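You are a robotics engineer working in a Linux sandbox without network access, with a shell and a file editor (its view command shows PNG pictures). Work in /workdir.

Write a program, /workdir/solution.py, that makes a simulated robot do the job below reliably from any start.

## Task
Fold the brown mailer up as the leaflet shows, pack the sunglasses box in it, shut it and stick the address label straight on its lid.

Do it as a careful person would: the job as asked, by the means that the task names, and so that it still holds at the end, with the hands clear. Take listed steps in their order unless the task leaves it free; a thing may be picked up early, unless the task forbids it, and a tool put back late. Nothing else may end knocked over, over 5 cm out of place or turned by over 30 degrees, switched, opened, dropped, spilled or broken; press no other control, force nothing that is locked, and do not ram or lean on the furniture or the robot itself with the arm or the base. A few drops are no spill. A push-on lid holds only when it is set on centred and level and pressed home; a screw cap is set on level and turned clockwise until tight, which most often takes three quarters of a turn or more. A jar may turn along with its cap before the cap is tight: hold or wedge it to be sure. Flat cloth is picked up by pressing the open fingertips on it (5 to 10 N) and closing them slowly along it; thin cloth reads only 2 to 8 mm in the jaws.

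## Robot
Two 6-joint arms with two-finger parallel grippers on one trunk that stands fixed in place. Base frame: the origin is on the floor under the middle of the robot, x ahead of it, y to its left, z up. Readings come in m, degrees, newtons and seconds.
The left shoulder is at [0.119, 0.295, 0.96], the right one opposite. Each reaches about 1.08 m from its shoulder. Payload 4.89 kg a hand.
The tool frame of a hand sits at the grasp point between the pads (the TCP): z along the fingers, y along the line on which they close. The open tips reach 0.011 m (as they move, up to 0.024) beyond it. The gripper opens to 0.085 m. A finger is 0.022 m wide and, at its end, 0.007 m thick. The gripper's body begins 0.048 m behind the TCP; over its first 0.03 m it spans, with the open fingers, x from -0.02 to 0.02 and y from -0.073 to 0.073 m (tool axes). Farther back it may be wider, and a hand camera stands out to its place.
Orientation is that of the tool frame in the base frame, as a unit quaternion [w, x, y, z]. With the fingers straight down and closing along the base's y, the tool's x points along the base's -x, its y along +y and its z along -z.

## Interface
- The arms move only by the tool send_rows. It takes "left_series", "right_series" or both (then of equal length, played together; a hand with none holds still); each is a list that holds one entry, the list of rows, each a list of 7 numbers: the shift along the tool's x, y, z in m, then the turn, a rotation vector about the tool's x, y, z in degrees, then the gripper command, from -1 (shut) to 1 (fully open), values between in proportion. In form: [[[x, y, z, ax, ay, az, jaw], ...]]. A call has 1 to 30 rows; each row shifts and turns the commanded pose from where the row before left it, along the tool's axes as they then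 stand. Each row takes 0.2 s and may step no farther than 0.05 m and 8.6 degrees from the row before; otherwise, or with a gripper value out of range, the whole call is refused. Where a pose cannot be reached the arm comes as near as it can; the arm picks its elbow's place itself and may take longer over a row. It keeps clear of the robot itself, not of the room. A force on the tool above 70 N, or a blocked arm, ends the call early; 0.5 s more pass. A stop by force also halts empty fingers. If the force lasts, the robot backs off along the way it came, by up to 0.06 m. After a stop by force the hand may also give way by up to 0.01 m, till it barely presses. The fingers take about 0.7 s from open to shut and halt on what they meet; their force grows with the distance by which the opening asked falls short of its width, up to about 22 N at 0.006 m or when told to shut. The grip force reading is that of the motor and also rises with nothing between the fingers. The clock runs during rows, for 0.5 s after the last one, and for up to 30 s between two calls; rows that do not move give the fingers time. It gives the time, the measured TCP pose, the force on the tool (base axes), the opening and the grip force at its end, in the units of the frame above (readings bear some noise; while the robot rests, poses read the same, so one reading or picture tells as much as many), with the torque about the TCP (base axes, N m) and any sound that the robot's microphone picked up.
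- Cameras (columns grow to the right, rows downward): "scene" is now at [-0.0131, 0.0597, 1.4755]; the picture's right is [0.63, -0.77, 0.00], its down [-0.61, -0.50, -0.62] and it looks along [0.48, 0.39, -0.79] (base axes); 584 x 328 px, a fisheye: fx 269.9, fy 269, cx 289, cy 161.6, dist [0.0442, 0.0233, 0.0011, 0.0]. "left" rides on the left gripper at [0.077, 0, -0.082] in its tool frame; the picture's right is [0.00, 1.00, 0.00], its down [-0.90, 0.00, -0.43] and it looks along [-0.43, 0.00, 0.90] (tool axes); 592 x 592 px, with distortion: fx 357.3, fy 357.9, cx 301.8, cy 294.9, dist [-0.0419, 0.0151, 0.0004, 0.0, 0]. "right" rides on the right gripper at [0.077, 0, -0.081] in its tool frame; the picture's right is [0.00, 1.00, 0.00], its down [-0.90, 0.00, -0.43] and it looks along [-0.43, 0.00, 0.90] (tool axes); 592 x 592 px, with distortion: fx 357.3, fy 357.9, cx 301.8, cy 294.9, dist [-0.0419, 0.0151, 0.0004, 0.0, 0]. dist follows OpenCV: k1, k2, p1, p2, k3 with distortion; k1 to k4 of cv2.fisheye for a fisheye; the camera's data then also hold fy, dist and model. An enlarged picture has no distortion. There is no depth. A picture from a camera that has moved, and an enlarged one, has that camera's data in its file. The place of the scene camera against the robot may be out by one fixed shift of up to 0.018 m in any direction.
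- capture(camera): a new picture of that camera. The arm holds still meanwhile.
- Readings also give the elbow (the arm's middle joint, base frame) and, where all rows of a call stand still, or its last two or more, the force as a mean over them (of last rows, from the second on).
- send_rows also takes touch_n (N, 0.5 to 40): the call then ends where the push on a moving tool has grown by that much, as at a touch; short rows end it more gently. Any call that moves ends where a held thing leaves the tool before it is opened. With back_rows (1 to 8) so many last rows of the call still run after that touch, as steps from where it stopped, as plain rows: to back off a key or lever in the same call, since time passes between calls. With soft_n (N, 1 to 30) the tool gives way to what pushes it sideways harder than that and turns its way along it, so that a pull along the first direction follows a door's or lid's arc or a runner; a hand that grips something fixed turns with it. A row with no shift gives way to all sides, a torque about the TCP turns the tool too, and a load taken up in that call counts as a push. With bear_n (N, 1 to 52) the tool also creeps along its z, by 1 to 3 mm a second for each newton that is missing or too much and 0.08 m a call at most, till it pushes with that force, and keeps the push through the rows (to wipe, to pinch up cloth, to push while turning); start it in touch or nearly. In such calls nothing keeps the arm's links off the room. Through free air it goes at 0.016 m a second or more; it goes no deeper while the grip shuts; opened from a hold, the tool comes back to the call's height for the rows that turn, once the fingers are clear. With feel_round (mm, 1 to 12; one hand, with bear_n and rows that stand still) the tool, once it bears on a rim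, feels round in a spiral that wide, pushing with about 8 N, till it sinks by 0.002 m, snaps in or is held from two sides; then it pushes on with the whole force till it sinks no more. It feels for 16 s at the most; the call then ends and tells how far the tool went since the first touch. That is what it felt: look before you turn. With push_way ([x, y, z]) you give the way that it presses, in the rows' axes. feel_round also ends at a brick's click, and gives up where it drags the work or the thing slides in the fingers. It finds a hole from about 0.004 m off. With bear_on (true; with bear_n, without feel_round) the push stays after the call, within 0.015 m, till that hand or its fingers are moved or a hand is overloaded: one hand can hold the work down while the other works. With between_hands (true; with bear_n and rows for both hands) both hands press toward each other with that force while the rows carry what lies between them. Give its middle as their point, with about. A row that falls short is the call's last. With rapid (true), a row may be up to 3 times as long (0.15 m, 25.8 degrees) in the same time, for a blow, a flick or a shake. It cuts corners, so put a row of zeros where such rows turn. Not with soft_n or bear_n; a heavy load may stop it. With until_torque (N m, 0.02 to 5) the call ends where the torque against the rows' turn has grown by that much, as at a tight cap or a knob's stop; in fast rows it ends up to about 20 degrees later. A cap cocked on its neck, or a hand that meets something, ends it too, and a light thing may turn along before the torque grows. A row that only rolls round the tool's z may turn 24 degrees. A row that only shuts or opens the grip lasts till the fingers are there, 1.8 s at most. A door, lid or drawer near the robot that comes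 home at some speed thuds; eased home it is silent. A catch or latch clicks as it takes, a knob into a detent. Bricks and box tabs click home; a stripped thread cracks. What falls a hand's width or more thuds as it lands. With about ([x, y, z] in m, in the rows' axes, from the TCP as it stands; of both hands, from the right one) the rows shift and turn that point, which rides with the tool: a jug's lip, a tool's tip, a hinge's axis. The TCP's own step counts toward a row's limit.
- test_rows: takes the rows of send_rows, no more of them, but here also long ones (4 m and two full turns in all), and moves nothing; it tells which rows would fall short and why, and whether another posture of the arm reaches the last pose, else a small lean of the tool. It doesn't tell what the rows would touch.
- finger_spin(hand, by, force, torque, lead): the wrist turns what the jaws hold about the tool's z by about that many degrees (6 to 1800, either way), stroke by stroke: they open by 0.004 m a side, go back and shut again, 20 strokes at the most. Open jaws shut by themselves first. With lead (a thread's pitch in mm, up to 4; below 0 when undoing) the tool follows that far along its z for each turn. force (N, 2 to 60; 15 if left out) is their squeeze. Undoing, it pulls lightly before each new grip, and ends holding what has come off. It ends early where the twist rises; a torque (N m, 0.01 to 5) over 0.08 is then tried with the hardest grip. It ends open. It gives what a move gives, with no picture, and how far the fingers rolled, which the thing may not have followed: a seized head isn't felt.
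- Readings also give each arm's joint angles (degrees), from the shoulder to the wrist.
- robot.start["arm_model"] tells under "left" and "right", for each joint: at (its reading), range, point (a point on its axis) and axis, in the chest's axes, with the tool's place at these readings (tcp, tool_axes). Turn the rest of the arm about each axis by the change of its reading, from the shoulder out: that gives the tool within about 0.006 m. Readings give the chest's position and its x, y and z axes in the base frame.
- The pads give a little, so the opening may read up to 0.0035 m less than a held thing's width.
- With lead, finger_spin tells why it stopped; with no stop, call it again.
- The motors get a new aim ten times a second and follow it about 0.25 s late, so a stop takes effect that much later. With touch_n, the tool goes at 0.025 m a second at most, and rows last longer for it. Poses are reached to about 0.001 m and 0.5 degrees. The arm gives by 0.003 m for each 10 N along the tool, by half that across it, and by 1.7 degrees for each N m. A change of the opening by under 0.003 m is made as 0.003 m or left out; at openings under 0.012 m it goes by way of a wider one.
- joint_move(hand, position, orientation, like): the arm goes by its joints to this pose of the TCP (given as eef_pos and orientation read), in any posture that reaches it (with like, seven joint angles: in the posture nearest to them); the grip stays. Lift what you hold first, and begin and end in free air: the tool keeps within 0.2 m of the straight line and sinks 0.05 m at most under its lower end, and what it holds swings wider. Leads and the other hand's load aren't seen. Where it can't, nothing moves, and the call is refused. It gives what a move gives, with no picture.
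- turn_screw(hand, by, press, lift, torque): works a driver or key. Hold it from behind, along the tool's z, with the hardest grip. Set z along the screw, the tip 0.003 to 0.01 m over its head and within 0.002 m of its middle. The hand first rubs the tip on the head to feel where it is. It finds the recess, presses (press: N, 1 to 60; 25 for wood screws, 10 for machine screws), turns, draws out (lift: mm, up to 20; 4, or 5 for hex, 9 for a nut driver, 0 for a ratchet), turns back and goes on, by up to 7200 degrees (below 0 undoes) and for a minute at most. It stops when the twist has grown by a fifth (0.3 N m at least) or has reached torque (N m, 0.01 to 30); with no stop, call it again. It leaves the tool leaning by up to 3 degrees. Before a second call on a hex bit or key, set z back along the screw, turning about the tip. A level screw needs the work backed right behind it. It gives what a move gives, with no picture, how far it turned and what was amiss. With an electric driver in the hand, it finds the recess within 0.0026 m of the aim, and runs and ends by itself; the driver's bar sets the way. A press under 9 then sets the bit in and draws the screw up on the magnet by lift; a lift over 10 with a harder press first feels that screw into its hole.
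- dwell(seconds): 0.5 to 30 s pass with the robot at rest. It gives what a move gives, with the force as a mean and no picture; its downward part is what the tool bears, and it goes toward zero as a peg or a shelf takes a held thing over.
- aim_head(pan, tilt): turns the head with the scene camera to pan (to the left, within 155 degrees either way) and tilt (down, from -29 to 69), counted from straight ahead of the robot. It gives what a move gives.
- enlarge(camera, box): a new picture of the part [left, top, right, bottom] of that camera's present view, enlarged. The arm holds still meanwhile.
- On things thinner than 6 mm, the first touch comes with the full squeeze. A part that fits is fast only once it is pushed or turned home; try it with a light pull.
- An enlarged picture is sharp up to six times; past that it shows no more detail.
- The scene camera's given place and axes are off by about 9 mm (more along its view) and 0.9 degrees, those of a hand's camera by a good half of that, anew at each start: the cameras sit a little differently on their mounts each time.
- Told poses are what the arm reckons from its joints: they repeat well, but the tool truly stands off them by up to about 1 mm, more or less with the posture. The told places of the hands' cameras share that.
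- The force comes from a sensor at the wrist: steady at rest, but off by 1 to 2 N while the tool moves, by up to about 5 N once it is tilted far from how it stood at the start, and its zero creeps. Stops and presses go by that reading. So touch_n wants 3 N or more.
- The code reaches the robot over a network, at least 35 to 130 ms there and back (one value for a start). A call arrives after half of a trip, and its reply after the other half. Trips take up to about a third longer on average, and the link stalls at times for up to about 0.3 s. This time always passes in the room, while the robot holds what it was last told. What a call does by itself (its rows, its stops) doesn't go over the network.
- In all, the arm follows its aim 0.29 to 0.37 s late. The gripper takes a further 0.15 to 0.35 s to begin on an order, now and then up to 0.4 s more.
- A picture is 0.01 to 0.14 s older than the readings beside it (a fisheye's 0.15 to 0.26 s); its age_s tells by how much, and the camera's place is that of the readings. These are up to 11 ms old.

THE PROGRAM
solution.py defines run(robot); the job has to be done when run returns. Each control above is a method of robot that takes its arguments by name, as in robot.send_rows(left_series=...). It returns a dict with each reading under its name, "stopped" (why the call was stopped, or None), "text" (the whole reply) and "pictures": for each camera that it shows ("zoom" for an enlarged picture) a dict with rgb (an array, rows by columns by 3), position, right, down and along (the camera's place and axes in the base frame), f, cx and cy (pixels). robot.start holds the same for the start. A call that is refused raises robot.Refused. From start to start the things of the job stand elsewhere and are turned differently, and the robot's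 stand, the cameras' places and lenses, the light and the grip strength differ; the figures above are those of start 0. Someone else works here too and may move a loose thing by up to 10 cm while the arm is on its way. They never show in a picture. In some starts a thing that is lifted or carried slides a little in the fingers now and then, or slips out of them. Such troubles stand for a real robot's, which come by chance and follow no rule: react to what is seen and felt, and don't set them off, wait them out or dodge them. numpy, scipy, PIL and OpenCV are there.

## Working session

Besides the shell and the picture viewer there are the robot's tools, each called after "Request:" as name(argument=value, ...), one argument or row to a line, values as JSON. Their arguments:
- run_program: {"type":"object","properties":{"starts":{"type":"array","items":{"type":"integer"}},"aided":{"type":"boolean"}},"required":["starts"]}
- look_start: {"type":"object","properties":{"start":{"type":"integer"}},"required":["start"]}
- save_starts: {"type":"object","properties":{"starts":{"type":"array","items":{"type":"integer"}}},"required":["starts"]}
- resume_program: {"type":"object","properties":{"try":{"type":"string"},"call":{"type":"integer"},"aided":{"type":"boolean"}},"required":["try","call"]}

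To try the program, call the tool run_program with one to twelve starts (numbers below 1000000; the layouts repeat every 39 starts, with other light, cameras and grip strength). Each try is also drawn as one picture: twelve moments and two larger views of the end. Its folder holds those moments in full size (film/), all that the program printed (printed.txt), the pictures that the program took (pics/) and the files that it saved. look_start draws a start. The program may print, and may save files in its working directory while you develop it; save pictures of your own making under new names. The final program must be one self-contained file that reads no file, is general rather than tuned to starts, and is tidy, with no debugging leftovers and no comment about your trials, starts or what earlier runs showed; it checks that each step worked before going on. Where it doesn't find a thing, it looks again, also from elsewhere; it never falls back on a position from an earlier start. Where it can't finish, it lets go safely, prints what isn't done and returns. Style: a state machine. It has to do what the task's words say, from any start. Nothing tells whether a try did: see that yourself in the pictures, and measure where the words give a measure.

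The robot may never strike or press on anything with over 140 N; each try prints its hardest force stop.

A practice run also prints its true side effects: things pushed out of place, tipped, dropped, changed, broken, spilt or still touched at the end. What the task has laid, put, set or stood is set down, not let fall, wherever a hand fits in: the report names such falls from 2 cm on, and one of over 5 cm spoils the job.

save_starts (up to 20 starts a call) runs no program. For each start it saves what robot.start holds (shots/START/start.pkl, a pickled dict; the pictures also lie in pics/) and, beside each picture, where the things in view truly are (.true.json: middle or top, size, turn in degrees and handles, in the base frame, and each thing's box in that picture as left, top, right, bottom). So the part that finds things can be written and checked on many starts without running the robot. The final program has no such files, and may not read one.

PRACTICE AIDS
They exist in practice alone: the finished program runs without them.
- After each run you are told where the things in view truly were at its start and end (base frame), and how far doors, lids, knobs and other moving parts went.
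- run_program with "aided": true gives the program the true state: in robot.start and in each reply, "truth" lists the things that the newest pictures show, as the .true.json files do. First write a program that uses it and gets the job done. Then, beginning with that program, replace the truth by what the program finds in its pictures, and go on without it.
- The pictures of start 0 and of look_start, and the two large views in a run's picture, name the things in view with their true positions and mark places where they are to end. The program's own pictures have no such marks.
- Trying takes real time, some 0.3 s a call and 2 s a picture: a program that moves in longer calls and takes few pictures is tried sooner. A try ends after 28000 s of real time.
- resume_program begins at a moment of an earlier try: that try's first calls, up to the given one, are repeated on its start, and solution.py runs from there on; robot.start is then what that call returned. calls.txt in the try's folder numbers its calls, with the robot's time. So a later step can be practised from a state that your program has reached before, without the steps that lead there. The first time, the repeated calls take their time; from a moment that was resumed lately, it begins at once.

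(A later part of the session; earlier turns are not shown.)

```bash
cd /workdir && cat src/d_job.py | sed -n 520,960p
```

```text
            self.place_mailer(start.moved(*(hand.tip - turned(UP * turn) @ spot)[:2], turn))
            self.station = self.mailer

    def present_side(self):
        """Turn the mailer so that one side faces the far arm, and hold it down."""
        side, place = self.side, self.bench.out((*SIDE_PLACE, 0))
        second = side == self.near.side
        yaw = bearing(self.far.shoulder - place) - (90 - 90 * side) - 3 + (14 if second and side < 0 else 0)
        self.take_hold()
        self.carry(Frame(place, yaw), way=side * second, detour=30 * side * second)
        self.near.press(15, bear_on=True)
        self.look()
        return self.step

    # -- one side

    def fold_ears(self):
        side, hand = self.side, self.far

        def back_pose(angle):
            return sided(side, *(np.interp(angle, (-55, 10, 50, 130), values) for values in
                                 ((250, 260, 270, 255), (44, 46, 44, 30), (160, 176, 195, 258))))

        hand.lead_with()
        for name, end, pose in (('back ear', 1, back_pose), ('front ear', -1, sided(side, 265, 26, 195))):
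            def folding(*angles):
                return pushing(np.array([side * 95, end * 59, 33]), side * U, -end * V, 42, arc(*angles, step=14), pose)

            place, first_pose = folding(-68, -68)[0]
            hand.fly((place + wristward(first_pose) * 130, first_pose, 0))
            self.look()
            hand.fly((place,))
            hand.move(*folding(-68, 160), step=14, wait=3)
            hand.fly(*folding(160, 60), (folding(60, 60)[0][0] + (side * 50, 0, 80),), step=20)
            self.folds[name, side] = 90
        self.look(('front ear', side), ('back ear', side))
        if min(self.folds['front ear', side], self.folds['back ear', side]) < 60:
            raise Trouble('an ear does not stay folded in')
        return 'raise_side'

    def raise_side(self):
        """Lift the side flap against the ears and break the crease at the top of the wall."""
        side, hand = self.side, self.far
        pose = sided(side, 180, 35, 192)
        lifting = raising(np.array([side * 98.3, -15, CARD / 2]), side * U, 132, 18, arc(0, 90), pose)
        under = lifting[0][0] - UP * 12
        hand.fly((under + (side * 35, 0, 140), pose, 0))
        self.look()
        hand.fly((under + side * 35 * U,), (under,))
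        hand.move(*lifting, step=12, wait=0.4)
        hand.move(*[((side * u, -15, z),) for u, z in ((90, 104), (80, 100), (70, 94), (62, 85), (58, 77))], step=8, wait=1)
        hand.fly(*[((side * u, -15, z),) for u, z in ((70, 100), (100, 115), (200, 115))], step=20)
        self.folds.update({('outer', side): 48, ('top', side): 36})
        self.look(('outer', side))
        if self.folds['outer', side] < 25:
            raise Trouble('the side wall did not come up')
        return 'roll_side'

    def roll_side(self):
        """Straddle the wall, roll the inner wall down over the ears and press its tabs home."""
        side, hand = self.side, self.far

        def outer_finger(u, z, lean, gap):
            return (side * u, -12, z), sided(side, 270, lean, 180) - (0, 0, 7), gap

        def through(*places):
            return [outer_finger(*place) for place in places]

        self.rig.sounds.clear()
        hand.lead_with(attitude(270), side * U)
        hand.fly(*through((215, 110, 30, 55), (215, 90, 50, 55), (190, 35, 55, 55)))
        hand.move(*through((160, 45, 55, 55), (130, 55, 55, 55), (102, 55, 48, 55), (101, 55, 25, 55), (101, 56, 0, 56),
                           (101, 48, 0, 55)), step=8, turn=5, wait=0.4)
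        if hand.force[2] > 15:
            raise Trouble('the inner wall jams on the ears')
        hand.move(*through((101, 35, 0, 47), (101, 26, 0, 38), (101, 22, 0, 30), (101, 22, 0, 24), (101, 23, 0, 18),
                           (101, 24, 0, 12)), step=2.5, grip=2.5, wait=0.6)
        hand.lead_with()
        self.folds.update({(name, side): 90 for name in ('outer', 'top', 'inner', 'front ear', 'back ear')}, front=90, back=90)
        for force in (18, 24, 30):
            hand.move(outer_finger(95, 24, 0, 2), wait=1)
            hand.grip(28, wait=0.6)
            hand.fly(((side * 95, -12, 85),))
            self.look(('outer', side))
            if self.folds['outer', side] < 70:
                raise Trouble('the side wall springs open')
            hand.fly(((side * 94.5, -5, 76), None, 0))
            hand.feel(((side * 94.5, -5, 55),))
            hand.press(force)
            hand.fly(((side * 95, -12, 80),))
            if 'click' in self.rig.sounds:
                break
            hand.fly((None, None, 36), outer_finger(95, 24, 0, 36), step=12)
        else:
            raise Trouble('the tabs did not click home')
        hand.withdraw()
        return 'crease_tuck' if side == self.near.side else 'fold_wing'

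    def crease_tuck(self):
        side, hand = self.side, self.far

        def on_tuck(u, angle, gap):
            return (side * u, 59 - 33 * sind(angle), 179 + 33 * cosd(angle)), sided(side, 180 - angle, 90, 180), gap

        hand.lead_with()
        hand.fly(((side * 220, 20, 230), sided(side, 180, 50, 180), 50))
        self.look('tuck')
        if self.folds['tuck'] > 35:
            return 'fold_wing'
        start = self.folds['tuck']
        hand.fly(on_tuck(130, start, 50), on_tuck(60, start, 50))
        hand.grip(0)
        if not 1.2 < hand.width < 6:
            raise Trouble('the tuck flap is not between the fingers')
        hand.move(*[on_tuck(60, angle, 0) for angle in arc(start, 98)], turn=6, wait=0.6)
        hand.move(*[on_tuck(60, angle, 0) for angle in arc(98, 60)], turn=6)
        hand.grip(36)
        hand.fly(on_tuck(150, 60, 36), ((side * 220, 20, 220), sided(side, 180, 70, 180)))
        self.folds['tuck'] = 50
        self.look('tuck')
        if self.folds['tuck'] < 30:
            raise Trouble('the tuck flap does not stay bent')
        return 'fold_wing'

    def fold_wing(self):
        """Sweep the wing forward with one finger and squeeze it against the lid, so that it stays square."""
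        side, hand = self.side, self.far
        pose = sided(side, 180, 55, 180)

        def folding(*angles):
            waypoints = []
            for angle in arc(*angles):
                radius = np.interp(angle, (90, 130), (46, 42))
                u = 87.3 + np.interp(angle, (0, 60), (0, 6.3)) + radius * cosd(angle) + 1.5 * sind(angle)
                v = 59 - radius * sind(angle) + 1.5 * cosd(angle) + np.interp(angle, (0, 45, 80, 100), (13.5, 7, 7, 0))
                waypoints.append(((side * u, v, 116), pose, np.interp(angle, (105, 125), (50, 61.5 - v))))
            return waypoints

        hand.lead_with(pose, -V)
        hand.fly(((side * 215, 40, 170), pose, 50), ((side * 200, 90, 150),))
        self.look()
        hand.fly(((side * 133, 90, 116),))
        hand.move(*folding(0, 90, 160), step=8, grip=5, wait=5)
        hand.move(*folding(160, 70), step=8, grip=5, wait=0.6)
        hand.fly(((side * 200, 30, 150),))
        self.folds['wing', side] = 92
        self.look(('wing', side))
        if self.folds['wing', side] < 82:
            print('the wing springs back; folding it again')
            return 'fold_wing'
        self.stand_off()
        if side == self.near.side:
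            return self.staged('fetch_box')
        self.let_go()
        self.side = -side
        return self.staged('fold_ears')

    # -- packing and shutting

    def face_front(self):
        """Turn the mailer's front toward the near arm, unless it already stands so."""
        place = self.bench.out((*PACKING_PLACE, 0))
        goal = Frame(place, bearing(self.near.shoulder - place) + 90)
        if self.pinch is None:
            if max(self.mailer.offset(goal)) < 6:
                return self.step
            self.take_hold()
        self.near.move((self.near.tip + UP / 2,))
        self.carry(goal, way=-self.side)
        self.let_go()
        self.look()
        return self.step

    def way_to_zone(self):
        place = self.box_top()[:2]
        return np.clip(place, *PICKING_ZONES[self.near.name]) - place

    def fetch_box(self):
        """Bring the sunglasses box to where the hand can take it from straight above."""
        if length(self.way_to_zone()) < 20:
            return 'pick_box'
        self.shove_box(self.way_to_zone())
        return 'fetch_box'

    def pick_box(self):
        """Take the sunglasses box by its long sides, gently: a hard grip would crack it."""
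        hand = self.near

        def across():
            turn = self.box.yaw - self.bench.yaw
            return attitude(hand.easiest(turn, turn + 180))

        if not self.over_box(lambda top: (top + UP * 160, across(), 80)):
            return 'fetch_box'
        hand.fly((self.box_top() + UP * 45, across()))
        before, self.box = self.box, self.eyes.box(self.box)
        if before.offset(self.box)[0] > 8:
            return 'fetch_box'
        hand.fly((self.box_top() + UP * 15, across()))
        if hand.feel((self.box_top() - UP * (GRIP_DEPTH + tip_reach(80) - tip_reach(BOX_GRIP)),)):
            raise Trouble('the fingers met the sunglasses box from above')
        for gap in (BOX_GRIP + 6, BOX_GRIP + 3, BOX_GRIP):
            hand.grip(gap, wait=0.6)
        if hand.width < BOX_GRIP + 0.7:
            raise Trouble('the sunglasses box is not between the fingers')
        self.load = 'box'
        return 'pack'

    def packed(self):
        top = self.mailer.out([(u, v, CARD + BOX_SIZE[2]) for u in range(-63, 64, 7) for v in range(-10, 26, 5)])
        return self.eyes.shows('teal', top) > 0.55

    def pack(self):
        """Carry the box round the mailer, see how it sits in the fingers and set it in under the tuck flap."""
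        hand, flip = self.near, np.diag([1, -1, -1])
        self.rig.frame = self.mailer
        pose = attitude(hand.easiest(0, 180), 13, 270)
        wanted, slip, offset = tool_axes(pose) @ flip, np.eye(3), UP * (GRIP_DEPTH - BOX_SIZE[2])

        def box_at(v, z):
            """The waypoint that puts the box's middle at v and its lowest edge at z."""
            bottom = np.array([0, v + 18 * sind(13), z + 27 * sind(13)])
            return bottom - wanted @ offset, attitude_of(wanted @ slip.T @ flip, pose[0])

        hand.carrying = True
        hand.fly(hand.above(105), step=20)
        if hand.tip[0] > 150 and hand.tip[1] > -60:
            hand.fly(((205, 20, 105),), ((165, -70, 110), pose), step=25)
        self.hover(hand, box_at(-95, 85), anywhere=True)
        tip, upright = self.mailer.out(hand.tip), hand.measured()[1] @ flip
        place, axes = self.eyes.posed('sunglasses box', 'teal', BOX, tip + upright @ offset, upright, (12, 1, 6, 1, 8, 1), (0, -25, 25))
        slip, offset = upright.T @ axes, (place - tip) @ axes
        hand.fly(box_at(-60, 80), box_at(-24, 72), step=20)
        hand.feel(box_at(-20, 55), box_at(2, 20), box_at(7, 3.5), force=8)
        if hand.tip[2] > box_at(7, 12)[0][2]:
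            raise Trouble('the sunglasses box does not go into the mailer')
        hand.carrying, self.load = False, None
        hand.grip(62, wait=0.4)
        hand.fly(box_at(0, 22), box_at(-18, 42), box_at(-40, 65), box_at(-90, 130), step=15)
        self.measure()
        if not self.packed():
            raise Trouble('the sunglasses box does not lie in the mailer')
        return self.staged('shut')

    def shut(self):
        """Bring the lid down, bend the tuck flap in behind the front wall and press the lid home."""
        hand, helper, side = self.near, self.far, self.far.side

        def leaning(angle):
            return attitude(90 - 90 * hand.side, angle, 90)

        def on_lid(lid, lean, gap=0):
            face = np.array([0, cosd(lid), sind(lid)])
            into = -hand.finger * tool_axes(leaning(lean))[:, 1] @ face
            return astride_tuck(lid, 0, 0)[0] + face * 7 * max(0, into, -into * (gap < 10)), leaning(lean), gap

        def astride(lid, tuck, reach):
            place, other = astride_tuck(lid, tuck, reach)
            span = other - place
            return place, leaning(np.degrees(np.arctan2(span[2], -span[1]))), length(span)

        self.hold_down(helper, np.array([side * 103, 0, WALL_TOP]), sided(side, 180, 30, 180), force=15)
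        hand.lead_with(leaning(0), V)
        hand.fly(((0, -60, 290),), ((0, 95, 270), leaning(14), 0), on_lid(-12, 28))
        hand.move(*[on_lid(lid, np.interp(lid, (0, 48), (30, 45))) for lid in arc(-12, 48, step=5)], step=8, wait=0.4)
        hand.move(on_lid(48, 45, astride(48, 40, 42)[2]), astride(48, 40, 42), grip=15)
        hand.move(*[astride(48, tuck, np.interp(tuck, (70, 100), (42, 32))) for tuck in arc(40, 116, step=6)], grip=4, wait=0.6)
        hand.move(*[astride(lid, 116, 32) for lid in arc(48, 69, step=3)], wait=0.4)
        hand.move((*astride(69, 116, 32)[:2], 55), on_lid(69, 0, 55), grip=6, turn=6, wait=0.2)
        hand.move(*[on_lid(lid, 0, 55) for lid in arc(69, 89, step=3)], wait=0.4)
        hand.press(12)
        hand.withdraw(200)
        helper.withdraw()
        self.stand_off()
        self.folds.update(lid=91, tuck=89)
        self.measure('lid')
        if self.folds['lid'] < 84:
            raise Trouble('the lid is not shut')
        self.folds['lid'] = 91
        return 'peel_label'

    # -- the label

    def room_for(self, hand, frame, place, pose):
        """The least of the arm's play and its distances from the table and from the wall at the table's right end."""
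        axes = frame.axes @ tool_axes(pose)
        rods, play = hand.links(frame.out(place) - axes[:, 2] * tip_reach(0), axes)
        ends = [(self.bench.into(end), radius) for *ends, radius in rods[:-1] for end in ends]
        return min(play, *(min(-end[0] - 15, max(end[2], -end[1])) - radius for end, radius in ends))

    def peel_label(self):
        """Pinch a corner of the label's free strip, turn it upright and draw the label off the feeder."""
        hand = self.near

        def corner(slope, skew, pull=0):
            place = LABEL_CREASE + U * PINCH_SIDEWAYS + sloping(slope) * (7 + 11 * sind(skew) + pull)
            return place, label_pose(slope, skew)

        def merit(skew):
            room = min(self.room_for(hand, self.feeder, *corner(slope, skew, pull))
                       for slope, pull in ((38, 0), (65, 0), (97, 0), (90, 110)))
            return min(room, 25) - skew / 20

        self.rig.frame, skew = self.feeder, max(range(0, 60, 5), key=merit)
        place, pose = corner(38, skew)
        hand.lead_with()
        hand.fly(hand.above(220), (place + (-40 * sind(skew), -70, 130), pose, 46))
        for waypoint in (place + (-15 * sind(skew), -60, 45), place + (0, -45, 8)):
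            hand.fly((waypoint, pose), step=20)
            before, self.feeder = self.feeder, self.eyes.feeder(self.feeder)
            self.rig.frame = self.feeder
            if before.offset(self.feeder)[0] > 12:
                return 'peel_label'
        hand.fly((place + (0, -4, -2), pose), step=20)
        unloaded = hand.force
        hand.move((place, pose, 0), grip=6, wait=1)
        hand.move(*[corner(slope, skew) for slope in arc(38, 97, step=5)], turn=5, wait=0.6)
        self.rig.frame = self.feeder.moved(y=np.clip(0.5 * (hand.force[1] - unloaded[1] + 3), 0, 4))
        hand.move(corner(97, skew), wait=0.4)
        for pull in range(4, 33, 4):
            hand.move(corner(97, skew, pull), step=2, wait=0.4)
            if pull >= 16 and hand.force[2] > unloaded[2] - 3.5:
                break
        else:
            hand.move(corner(97, skew), step=2)
            raise Trouble('the label does not come off the feeder')
        place, pose = corner(90, skew, pull)
        hand.fly((place + (0, 20, 50), pose), (place + (0, 20, 100),), step=8)
        self.load, self.skew = 'label', skew
        return 'stick_label'

    def stick_label(self):
        """Lay the label down from its far edge, then hold it with one finger while the glued one comes off."""
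        hand, skew = self.near, self.skew
        self.rig.frame = self.mailer
        self.hover(hand, ((LABEL_PLACE[0] + PINCH_SIDEWAYS, 50, 205), label_pose(90, skew)), anywhere=True)
        tip, hanging = self.mailer.out(hand.tip), self.mailer.axes @ np.c_[U, -UP, V]
        place = tip + hanging @ (-PINCH_SIDEWAYS, 26 + 11 * sind(skew), 0)
        try:
            place, axes = self.eyes.posed('label', 'pale', LABEL, place, hanging, (6, 6, 2, 3, 1, 6), names=(self.far.name, 'scene'))
        except Lost:
            self.load = None
            raise
        (sideways, down, _), slant = (place - tip) @ axes, bearing(axes[:, 0] @ hanging)
        skew += slant
        far_edge = LABEL_PLACE + (-sideways, LABEL_SIZE / 2, 0)

        def laying(slope, corner_slope, lift=0):
            crease = far_edge + sloping(slope) * LABEL_SIZE * 2 / 3
            return crease + sloping(corner_slope) * (down - LABEL_SIZE / 6) + UP * lift, label_pose(corner_slope, skew)

        hand.fly(laying(65, 65, 40), laying(45, 45, 22), step=20)
        self.look()
        hand.move(laying(45, 45), step=4, wait=0.4)
        hand.move(*[laying(slope, 45) for slope in arc(45, 1, step=4)], wait=0.4)
        hand.move(*[laying(1, slope) for slope in arc(45, 110, step=6)], wait=0.4)
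        place, pose = laying(1, 110)
        hand.lead_with(pose, -V)
        hand.move((place, pose, 18), grip=5, wait=0.6)
        hand.press(6)
        hand.lead_with(pose, V)
        hand.move((hand.tip - UP * 1.5, pose, 72), grip=3, wait=0.6)
        hand.withdraw(130)
        self.load = None
        return 'rub_label'

    def rub_label(self):
        """Press the label on all over and check how it lies."""
        hand = self.near
        hand.lead_with()
        self.hover(hand, (LABEL_PLACE + UP * 110, attitude(hand.easiest(90, 270)), 0), anywhere=True)
        for u, v in ((0, 0), (0, 1), (1, 1), (1, 0), (1, -1), (0, -1), (-1, -1), (-1, 0), (-1, 1)):
            spot = LABEL_PLACE + np.array([u, v, 0]) * LABEL_SIZE / 3
            hand.fly(hand.above(spot[2] + 10), (spot + UP * 10,), (spot + UP * 5,))
            hand.press(10)
        hand.fly(hand.above(100), (LABEL_PLACE + (0, -60, 220), None, FULL_GAP))
        self.look()
        _, axes = self.eyes.posed('label', 'pale', LABEL, self.mailer.out(LABEL_PLACE), self.mailer.axes, (8, 8, 1, 0.5, 0.5, 6))
        print(f'The label lies {abs(bearing(axes[:, 0] @ self.mailer.axes)):.1f} degrees from straight.')
        return 'done'


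# ---------------------------------------------------------------- planning the blank's way

def edge_points(polygons):
    return np.unique(np.linspace(polygons, np.roll(polygons, 1, axis=1), 6).reshape(-1, 3), axis=0)


BLANK_PIVOT = -52 * V
WORK_AREA = block((-650, 0, 0), (0, 430, 0))
FEEDER_BERTH = block((-75, -55, 0), (75, 100, 0))[0, 0]
PUSHING_HAND = edge_points(block((90, 236, 0), (124, 276, 0))[0])
BLANK_POINTS = edge_points(BLANK[:, 0])


def next_move(blank, goal, free, box, feeder, shoulder):
    """The first of the fewest turns and slides that lead the blank past the other things: (turn, place to slide to)."""
    error, bench, step = wrap(goal.yaw - blank.yaw), free.bench, 12
    if abs(error) < SQUARE_ENOUGH:
        return 0, goal.centre
    blank_room, hand_room = (free.room(box.out(BOX[0, 0]), feeder.out(corners)) for corners in (FEEDER[0, 0], FEEDER_BERTH))
    size = np.array([28, 30])
    cells = np.indices(size).reshape(2, -1).T
    here = np.clip((bench.into(blank.out(BLANK_PIVOT))[:2] - (-620, -40)) // step, 0, size - 1).astype(int)
    shifts = (cells - here) * step @ bench.axes.T[:2]
    between = [(cells[:, None] * (4 - part) + cells * part + 2) // 4 @ (size[1], 1) for part in (1, 2, 3, 4)]
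    slides = 1 + np.linalg.norm(shifts[:, None] - shifts, axis=-1) / 300

    def crowding(room, points):
        """For each shift, a cost that grows as the shifted points come near something."""
        column, row = np.moveaxis(free.cell_of(points + shifts[:, None]), -1, 0)
        return np.maximum(0, 1 - map_coordinates(room, [row, column], order=1, mode='nearest').min(axis=1) / 10) ** 2

    turns = np.linspace(0, error, int(np.ceil(abs(error) / 5)) + 1)
    frames = [blank.swung(BLANK_PIVOT, turn) for turn in turns]
    tipping = np.array([bench.into(frame.out(V * 55) + shifts)[:, 1] < 70 for frame in frames])
    risks = 99 * tipping + [crowding(blank_room, frame.out(BLANK_POINTS)) * 0.6 for frame in frames]
    remaining = np.empty_like(risks)
    remaining[-1] = np.linalg.norm(frames[-1].centre + shifts - goal.centre, axis=1) / 300
    for now in range(len(turns) - 2, -1, -1):
        hand = frames[now].out(PUSHING_HAND * (np.sign(error), 1, 1))
        too_far = np.linalg.norm((hand.mean(axis=0) + shifts - shoulder)[:, :2], axis=1) > 890
        by_turn = np.maximum.accumulate(risks[now + 1:now + 8]) + remaining[now + 1:now + 8]
        turning = 1 + 3 * crowding(hand_room, hand) + 99 * too_far + by_turn.min(axis=0)
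        sliding = slides + np.max([risks[now][place] for place in between], axis=0) + turning
        remaining[now] = np.minimum(turning, sliding.min(axis=1))
    here = here @ (size[1], 1)
    if turning[here] <= sliding[here].min():
        return turns[1 + by_turn[:, here].argmin()], None
    return 0, blank.centre + shifts[sliding[here].argmin()]


def run(robot):
    Job(robot).work()
```

```bash
cd /workdir && cat src/a_geometry.py src/b_hand.py
```

```text
"""Fold the mailer, pack the sunglasses box in it, shut it and stick the label on its lid.

Lengths are in mm and angles in degrees.  Places are given in frames that lie on the table top.
In the mailer's frame u runs to its right, v toward its lid and z up, from the middle of its floor.
"""
import re
from collections import Counter, namedtuple

import cv2
import numpy as np
from scipy.linalg import block_diag
from scipy.ndimage import distance_transform_edt, map_coordinates
from scipy.spatial.transform import Rotation

TABLE_HEIGHT = 740.0
U, V, UP = np.eye(3)
SIDES = (-1, 1)


class Trouble(Exception):
    """A step did not go as it should."""


class Lost(Trouble):
    """A thing does not show in the pictures."""


# ---------------------------------------------------------------- geometry

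def sind(angle):
    return np.sin(np.radians(angle))


def cosd(angle):
    return np.cos(np.radians(angle))


def wrap(angle, period=360):
    return (angle + period / 2) % period - period / 2


def heading(angle):
    return np.array([cosd(angle), sind(angle), 0.0])


def bearing(vector):
    return np.degrees(np.arctan2(vector[1], vector[0]))


def length(vector):
    return float(np.linalg.norm(vector))


def turned(vector):
    """The rotation matrix of a rotation vector."""
    return Rotation.from_rotvec(vector, degrees=True).as_matrix()


def arc(*angles, step=8):
    """Angles that run from each of the given ones to the next."""
    return np.concatenate([np.linspace(a, b, int(abs(b - a) / step) + 2) for a, b in zip(angles, angles[1:])])


def at_height(point, z):
    return np.array([point[0], point[1], z])


class Frame:
    """A place and a turn on the table top."""

    def __init__(self, centre, yaw):
        self.centre = at_height(centre, TABLE_HEIGHT)
        self.yaw = float(yaw)
        self.axes = turned(UP * yaw)

    def out(self, points):
        return self.centre + np.asarray(points, float) @ self.axes.T

    def into(self, points):
        return (np.asarray(points, float) - self.centre) @ self.axes

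    def moved(self, x=0.0, y=0.0, turn=0.0):
        return Frame(self.out((x, y, 0)), self.yaw + turn)

    def swung(self, pivot, turn):
        return self.moved(*(pivot - turned(UP * turn) @ pivot)[:2], turn)

    def offset(self, other):
        """How far the other frame lies off, and by how much it is turned."""
        return length(other.centre - self.centre), abs(wrap(other.yaw - self.yaw))


def attitude(camera, lean=0.0, toward=0.0):
    """A tool that points down, its camera toward one bearing and its wrist leaning toward another."""
    return np.array([camera, lean * cosd(toward), lean * sind(toward)])


def sided(side, camera, lean, toward):
    """An attitude as given for the mailer's left side, mirrored for its right."""
    return attitude(camera, lean, toward) if side < 0 else attitude(180 - camera, lean, 180 - toward)


def tool_axes(pose):
    return turned([-pose[2], pose[1], 0]) @ turned(UP * pose[0]) @ np.diag([1.0, -1.0, -1.0])


def attitude_of(axes, camera_near):
    wrist = -axes[:, 2]
    level = length(wrist[:2])
    lean = np.degrees(np.arctan2(level, wrist[2])) * wrist[:2] / max(level, 1e-9)
    camera = bearing(turned([lean[1], -lean[0], 0]) @ axes[:, 0])
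    return np.array([camera_near + wrap(camera - camera_near), *lean])


def wristward(pose):
    return -tool_axes(pose)[:, 2]


# ---------------------------------------------------------------- the things

def both_ways(outline, flip):
    """An outline together with its mirror image."""
    return list(outline) + [(u * flip[0], v * flip[1]) for u, v in outline[::-1]]


def mailer_panels():
    """For each panel: the one it hangs on, a point and the axis of its crease, and its flat outline."""
    across, along = (-1, 1), (1, -1)
    panels = {
        'floor': (None, None, None, both_ways([(98.7, -59.6), (98.7, 59.6)], across)),
        'front': ('floor', -59.6 * V, -U, both_ways([(94.5, -122), (94.5, -59.6)], across)),
        'back': ('floor', 59.6 * V, U, both_ways([(94.5, 59.6), (94.5, 122)], across)),
        'lid': ('back', 122 * V, U, both_ways([(86.3, 122), (86.3, 236.2)], across)),
        'tuck': ('lid', 236.2 * V, U, both_ways([(82.4, 236.2), (82.4, 275), (76.4, 288.3), (62.4, 294.1)], across)),
    }
    ear = [(94.5, 63.3), (150, 63.3), (150, 104.8), (123, 119.2), (94.5, 119.2)]
    wing = [(86.3, 124.8), (90, 124.8), (112.4, 135.2), (127.6, 152), (140.7, 175), (140.7, 212.8), (86.3, 230.6)]
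    for side in SIDES:
        for name, parent, crease, outline in (
                ('front ear', 'front', 94.5, [(u, -v) for u, v in ear]),
                ('back ear', 'back', 94.5, ear),
                ('outer', 'floor', 98.7, both_ways([(98.7, 61), (162.6, 61)], along)),
                ('top', ('outer', side), 162.6, both_ways([(162.6, 56.4), (169.6, 56.4)], along)),
                ('inner', ('top', side), 169.6, both_ways([(169.6, 55.4), (230.1, 54)], along)),
                ('wing', 'lid', 86.3, wing)):
            panels[name, side] = (parent, side * crease * U, -side * V, [(side * u, v) for u, v in outline])
    return panels


PANELS = mailer_panels()
CREASES = list(PANELS)[1:]
CARD = 3.0
WALL_TOP = 66.0
BOX_SIZE = np.array([155.0, 54.0, 36.0])
LABEL_SIZE = 100.0
LABEL_CREASE = np.array([0.0, -LABEL_SIZE / 6, 75.0])


def mailer_plates(folds):
    """The under and upper face of each panel, eight corners each, with the creases at these angles."""
    placed, plates = {}, []
    for name, (parent, point, axis, outline) in PANELS.items():
        axes, shift = placed.get(parent, (np.eye(3), np.zeros(3)))
        if folds.get(name):
            crease, fold = point + UP * CARD / 3, turned(axis * folds[name])
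            axes, shift = axes @ fold, shift + axes @ (crease - fold @ crease)
        placed[name] = axes, shift
        corners = outline + outline[-1:] * (8 - len(outline))
        plates.append(np.array([[(u, v, z) for u, v in corners] for z in (0, CARD)]) @ axes.T + shift)
    return np.array(plates)


def block(low, high):
    """A block between two corners, in the form of the mailer's plates."""
    corners = [(low[0], low[1]), (high[0], low[1]), (high[0], high[1]), (low[0], high[1])]
    return np.array([[[(x, y, z) for x, y in corners] for z in (low[2], high[2])]], float)


BOX = block(BOX_SIZE * (-0.5, -0.5, 0), BOX_SIZE * (0.5, 0.5, 1))
LABEL = block((-LABEL_SIZE / 2, -LABEL_SIZE / 2, -0.2), (LABEL_SIZE / 2, LABEL_SIZE / 2, 0.2))
FEEDER = block((-57, -20, 0), (57, 86, 74))
TABLE = block((-2000, 0, -29), (0, 2000, 0))
BLANK = mailer_plates({})


# ---------------------------------------------------------------- the robot

FULL_GAP = 85.0
ROWS_A_CALL = 30
ROWS_A_SECOND = 5


def tip_reach(gap):
    """How far the fingertips stand out beyond the TCP at this opening."""
    return np.sqrt(57.2 ** 2 - (gap / 2 - 5.5) ** 2) - 32.6


class Rig:
    """The robot, its last readings, the sounds it heard and the frame in which places are given."""

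    def __init__(self, robot):
        self.robot = robot
        self.readings = robot.start
        self.sounds = []
        self.frame = Frame((600, 0), -90)
        self.hands = [Hand(self, 'left', -1), Hand(self, 'right', 1)]

    def send(self, **arguments):
        self.readings = self.robot.send_rows(**arguments)
        for line in re.findall(r'heard: (.*)', self.readings['text']):
            self.sounds += re.findall(r'\w+', line)
        return self.readings


class Hand:
    """One arm.  A waypoint is (place, attitude, opening); what is left out stays as it was.

    The place is that of the fingertips' middle or, after lead_with, that of one finger's tip.
    """

    def __init__(self, rig, name, side):
        self.rig, self.name, self.side = rig, name, side
        start = rig.readings
        self.shoulder = (np.array(start['arm_model'][name]['point'][0]) + start['chest position']) * 1000
        self.gap = min(FULL_GAP, self.width)
        self.finger = 0
        self.carrying = self.pinning = False
        self.position = np.zeros(3)
        self.pose = attitude(self.easy_bearing())
        self.resync()

    # -- readings

    @property
    def width(self):
        return self.rig.readings[self.name + '_gripper_width'] * 1000

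    @property
    def force(self):
        return np.array(self.rig.readings[self.name + '_ft_force']) @ self.rig.frame.axes

    @property
    def tip(self):
        position, axes = self.measured()
        return self.rig.frame.into(position + axes @ self.tip_offset(self.gap))

    def measured(self):
        w, x, y, z = self.rig.readings[self.name + '_orientation']
        return np.array(self.rig.readings[self.name + '_eef_pos']) * 1000, Rotation.from_quat([x, y, z, w]).as_matrix()

    def resync(self, samples=1):
        """Draw the reckoned pose toward the measured one; rows are steps from the reckoned pose."""
        position, axes = self.measured()
        self.position = self.position + (position - self.position) / samples
        self.pose = self.pose + (attitude_of(axes, self.pose[0]) - self.pose) / samples
        self.samples = samples - 1

    # -- poses

    def tip_offset(self, gap):
        return np.array([0, self.finger * gap / 2, tip_reach(gap)])

    def lead_with(self, pose=None, way=None):
        """Let places mean the tip of the finger that lies this way; with no arguments, the middle again."""
        self.finger = 0 if pose is None else np.sign(tool_axes(pose)[:, 1] @ way)

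    def easy_bearing(self):
        """The camera's bearing in the base frame with the wrist in the middle of its range."""
        return 180 + bearing(self.rig.frame.centre - self.shoulder) - 12 * self.side

    def easiest(self, *bearings):
        return min(bearings, key=lambda camera: abs(wrap(camera + self.rig.frame.yaw - self.easy_bearing())))

    def in_base(self, pose, before):
        """An attitude in the base frame, reached from the one before without winding the wrist up."""
        frame = self.rig.frame
        camera = pose[0] + frame.yaw
        near = before[0] if abs(wrap(camera - before[0])) < 25 else self.easy_bearing()
        return np.array([near + wrap(camera - near), *(frame.axes[:2, :2] @ pose[1:])])

    def links(self, position, axes):
        """The arm as rods (end, end, radius) with its TCP at this pose, and the play left in reach and roll."""
        wrist = position - 242 * axes[:, 2]
        span = wrist - self.shoulder
        swing = bearing(span) - self.side * np.degrees(np.arcsin(min(1, 133 / length(span[:2]))))
        outward, inward = heading(swing), self.side * heading(swing + 90)
        stub = np.cross(inward, axes[:, 2])
        knee = wrist + 100 * self.side * stub / max(length(stub), 1e-6)
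        ahead, above = (knee - self.shoulder) @ outward, (knee - self.shoulder)[2]
        stretch = np.hypot(ahead, above)
        opening = np.arccos(np.clip((425 ** 2 + stretch ** 2 - 392 ** 2) / (850 * stretch), -1, 1))
        rise = np.arctan2(above, ahead) + opening
        elbow = self.shoulder + 425 * (outward * np.cos(rise) + UP * np.sin(rise))
        forearm = knee - 127 * inward
        rods = [(self.shoulder + 138 * inward, elbow + 138 * inward, 60), (elbow + 150 * inward, elbow, 60),
                (elbow, forearm, 42), (forearm - 20 * inward, knee, 42), (knee, wrist, 42),
                (wrist - 20 * axes[:, 2], position - 60 * axes[:, 2], 42)]
        roll = np.degrees(np.arccos(np.clip((knee - wrist) @ axes[:, 0] / 100, -1, 1)))
        return rods, min(817 - stretch, 2 * (172 - roll))

    def shape(self, own_camera):
        """Rods that cover the arm, the hand and its fingers as they stand; its own camera sees only the fingers."""
        position, axes = self.measured()
        rods = [(one, other, radius + 14) for one, other, radius in self.links(position, axes)[0]]
        rods += [(position - 100 * axes[:, 2], position + axes @ (85, 0, -100), 30), (self.shoulder - UP * 160, self.shoulder, 90)]
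        rods = [] if own_camera else rods
        for side in SIDES:
            base, knuckle, tip = (position + axes @ (0, side * y, z) for y, z in (
                (50, -65), (self.width / 2 + 16, -20), (self.width / 2 + 4, tip_reach(self.width) - 7)))
            rods += [(base, knuckle, 22), (knuckle, tip, 14)]
        return rods

    # -- moving

    def plan(self, waypoints, step, turn, grip):
        """One (tip in the base frame, attitude in the base frame, opening) for each row."""
        last = self.position + tool_axes(self.pose) @ self.tip_offset(self.gap), self.pose, self.gap
        aims = []
        for aim in waypoints:
            aim = [old if new is None else new for new, old in zip(aim, last)]
            shift, swing, squeeze = (new - old for new, old in zip(aim, last))
            rows = max(length(shift) / step, (abs(swing[0]) + length(swing[1:])) / turn, abs(squeeze) / grip, 1)
            for part in np.linspace(0, 1, int(np.ceil(rows)) + 1)[1:]:
                aims.append((last[0] + shift * part, last[1] + swing * part, last[2] + squeeze * part))
            last = aim
        return aims

    def play(self, aims, **options):
        """Send one call's rows; tell why it ended early, if it did."""
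        rows = []
        for tip, pose, gap in aims:
            before, axes = tool_axes(self.pose), tool_axes(pose)
            position = tip - axes @ self.tip_offset(gap)
            swing = Rotation.from_matrix(before.T @ axes).as_rotvec(degrees=True)
            row = [*((position - self.position) @ before / 1000), *swing, np.clip(2 * gap / FULL_GAP - 1, -1, 1)]
            rows.append([float(number) for number in row])
            self.position, self.pose, self.gap = position, pose, gap
        reply = self.rig.send(**{self.name + '_series': [rows]}, **options)
        self.pinning = 'bear_on' in options
        why = reply['stopped'] or ('out of reach' if 'out of reach' in reply['text'] else None)
        if why or 'bear_n' in options:
            self.resync()
        return why

    def follow(self, waypoints, step=35, turn=8, grip=FULL_GAP, wait=0.0, **options):
        """Go through the waypoints and then wait; tell why the arm stopped, if it did."""
        aims, last = [], self.pose
        for place, pose, gap in ((*waypoint, None, None)[:3] for waypoint in waypoints):
            last = last if pose is None else self.in_base(pose, last)
            aims.append((None if place is None else self.rig.frame.out(place), last, gap))
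        aims = self.plan(aims, step, turn, grip)
        aims += aims[-1:] * round(wait * ROWS_A_SECOND)
        while aims:
            why = self.play(aims[:ROWS_A_CALL], **options)
            if why and 'held thing' in why and not self.carrying:
                row = re.search(r'row (\d+)', why)
                aims = self.plan(aims[int(row.group(1)) - 1 if row else 0:], step, turn, grip)
            elif why:
                return why
            else:
                aims = aims[ROWS_A_CALL:]
        return None

    def move(self, *waypoints, **options):
        why = self.follow(waypoints, **options)
        if why:
            raise Trouble(f'the {self.name} arm stopped: {why}')

    def fly(self, *waypoints, **options):
        """Move and end in free air, where the readings can correct the reckoned pose."""
        self.move(*waypoints, wait=0.2, **options)
        self.resync(min(self.samples + 2, 4))

    def grip(self, gap, wait=0.0):
        """Open or shut the fingers while the hand stays where it is."""
        self.gap = gap
        self.move((None,), wait=wait)

    def feel(self, *waypoints, force=5):
        """Go slowly through the waypoints; tell whether the hand met something on the way."""
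        why = self.follow(waypoints, step=4, touch_n=force)
        if why and 'changed by' not in why:
            raise Trouble(f'the {self.name} arm stopped: {why}')
        return bool(why)

    def press(self, force, *waypoints, **options):
        """Push straight down with this force, standing still or along the waypoints."""
        down = [float(part) for part in -self.measured()[1][2]]
        if not waypoints:
            waypoints, options = [(None,)], dict(options, wait=1.4)
        self.move(*waypoints, bear_n=force, push_way=down, **options)

    def land(self, place, pose, height=65, force=5):
        """Come in along the tool with shut fingers, feeling the way from this height on, and touch down on a place."""
        self.lead_with()
        back = wristward(pose)
        self.fly((place + back * height / back[2], pose, 0))
        touched = self.feel((place + back * 10 + UP * 6,), (place - UP * 8,), force=force)
        if not touched or abs(self.tip[2] - place[2] - 3) > 8:
            raise Trouble(f'the {self.name} hand did not land where it should')

    def pin(self, place, pose, height=65, force=30):
        """Land on a place and keep pressing on it while the other hand works."""
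        self.land(place, pose, height)
        self.press(force, bear_on=True)

    def withdraw(self, height=150):
        """Lift off and back away along the tool."""
        back = -self.measured()[1][:, 2] @ self.rig.frame.axes
        clear = self.tip + UP * 12
        self.fly((clear,), (clear + back * max(0, height - clear[2]) / max(back[2], 0.5),))

    def above(self, height):
        """The waypoint straight over the fingertips at this height, or where they are if that is higher."""
        return (at_height(self.tip, max(self.tip[2], height)),)

    def sighting(self, target, distance, pose):
        """The waypoint from which the hand's camera sees the target clear of the fingers."""
        self.lead_with()
        camera = np.array([77, 0, -82]) + distance * np.array([-sind(12), 0, cosd(12)])
        return target + tool_axes(pose) @ (self.tip_offset(FULL_GAP) - camera), pose, FULL_GAP
```

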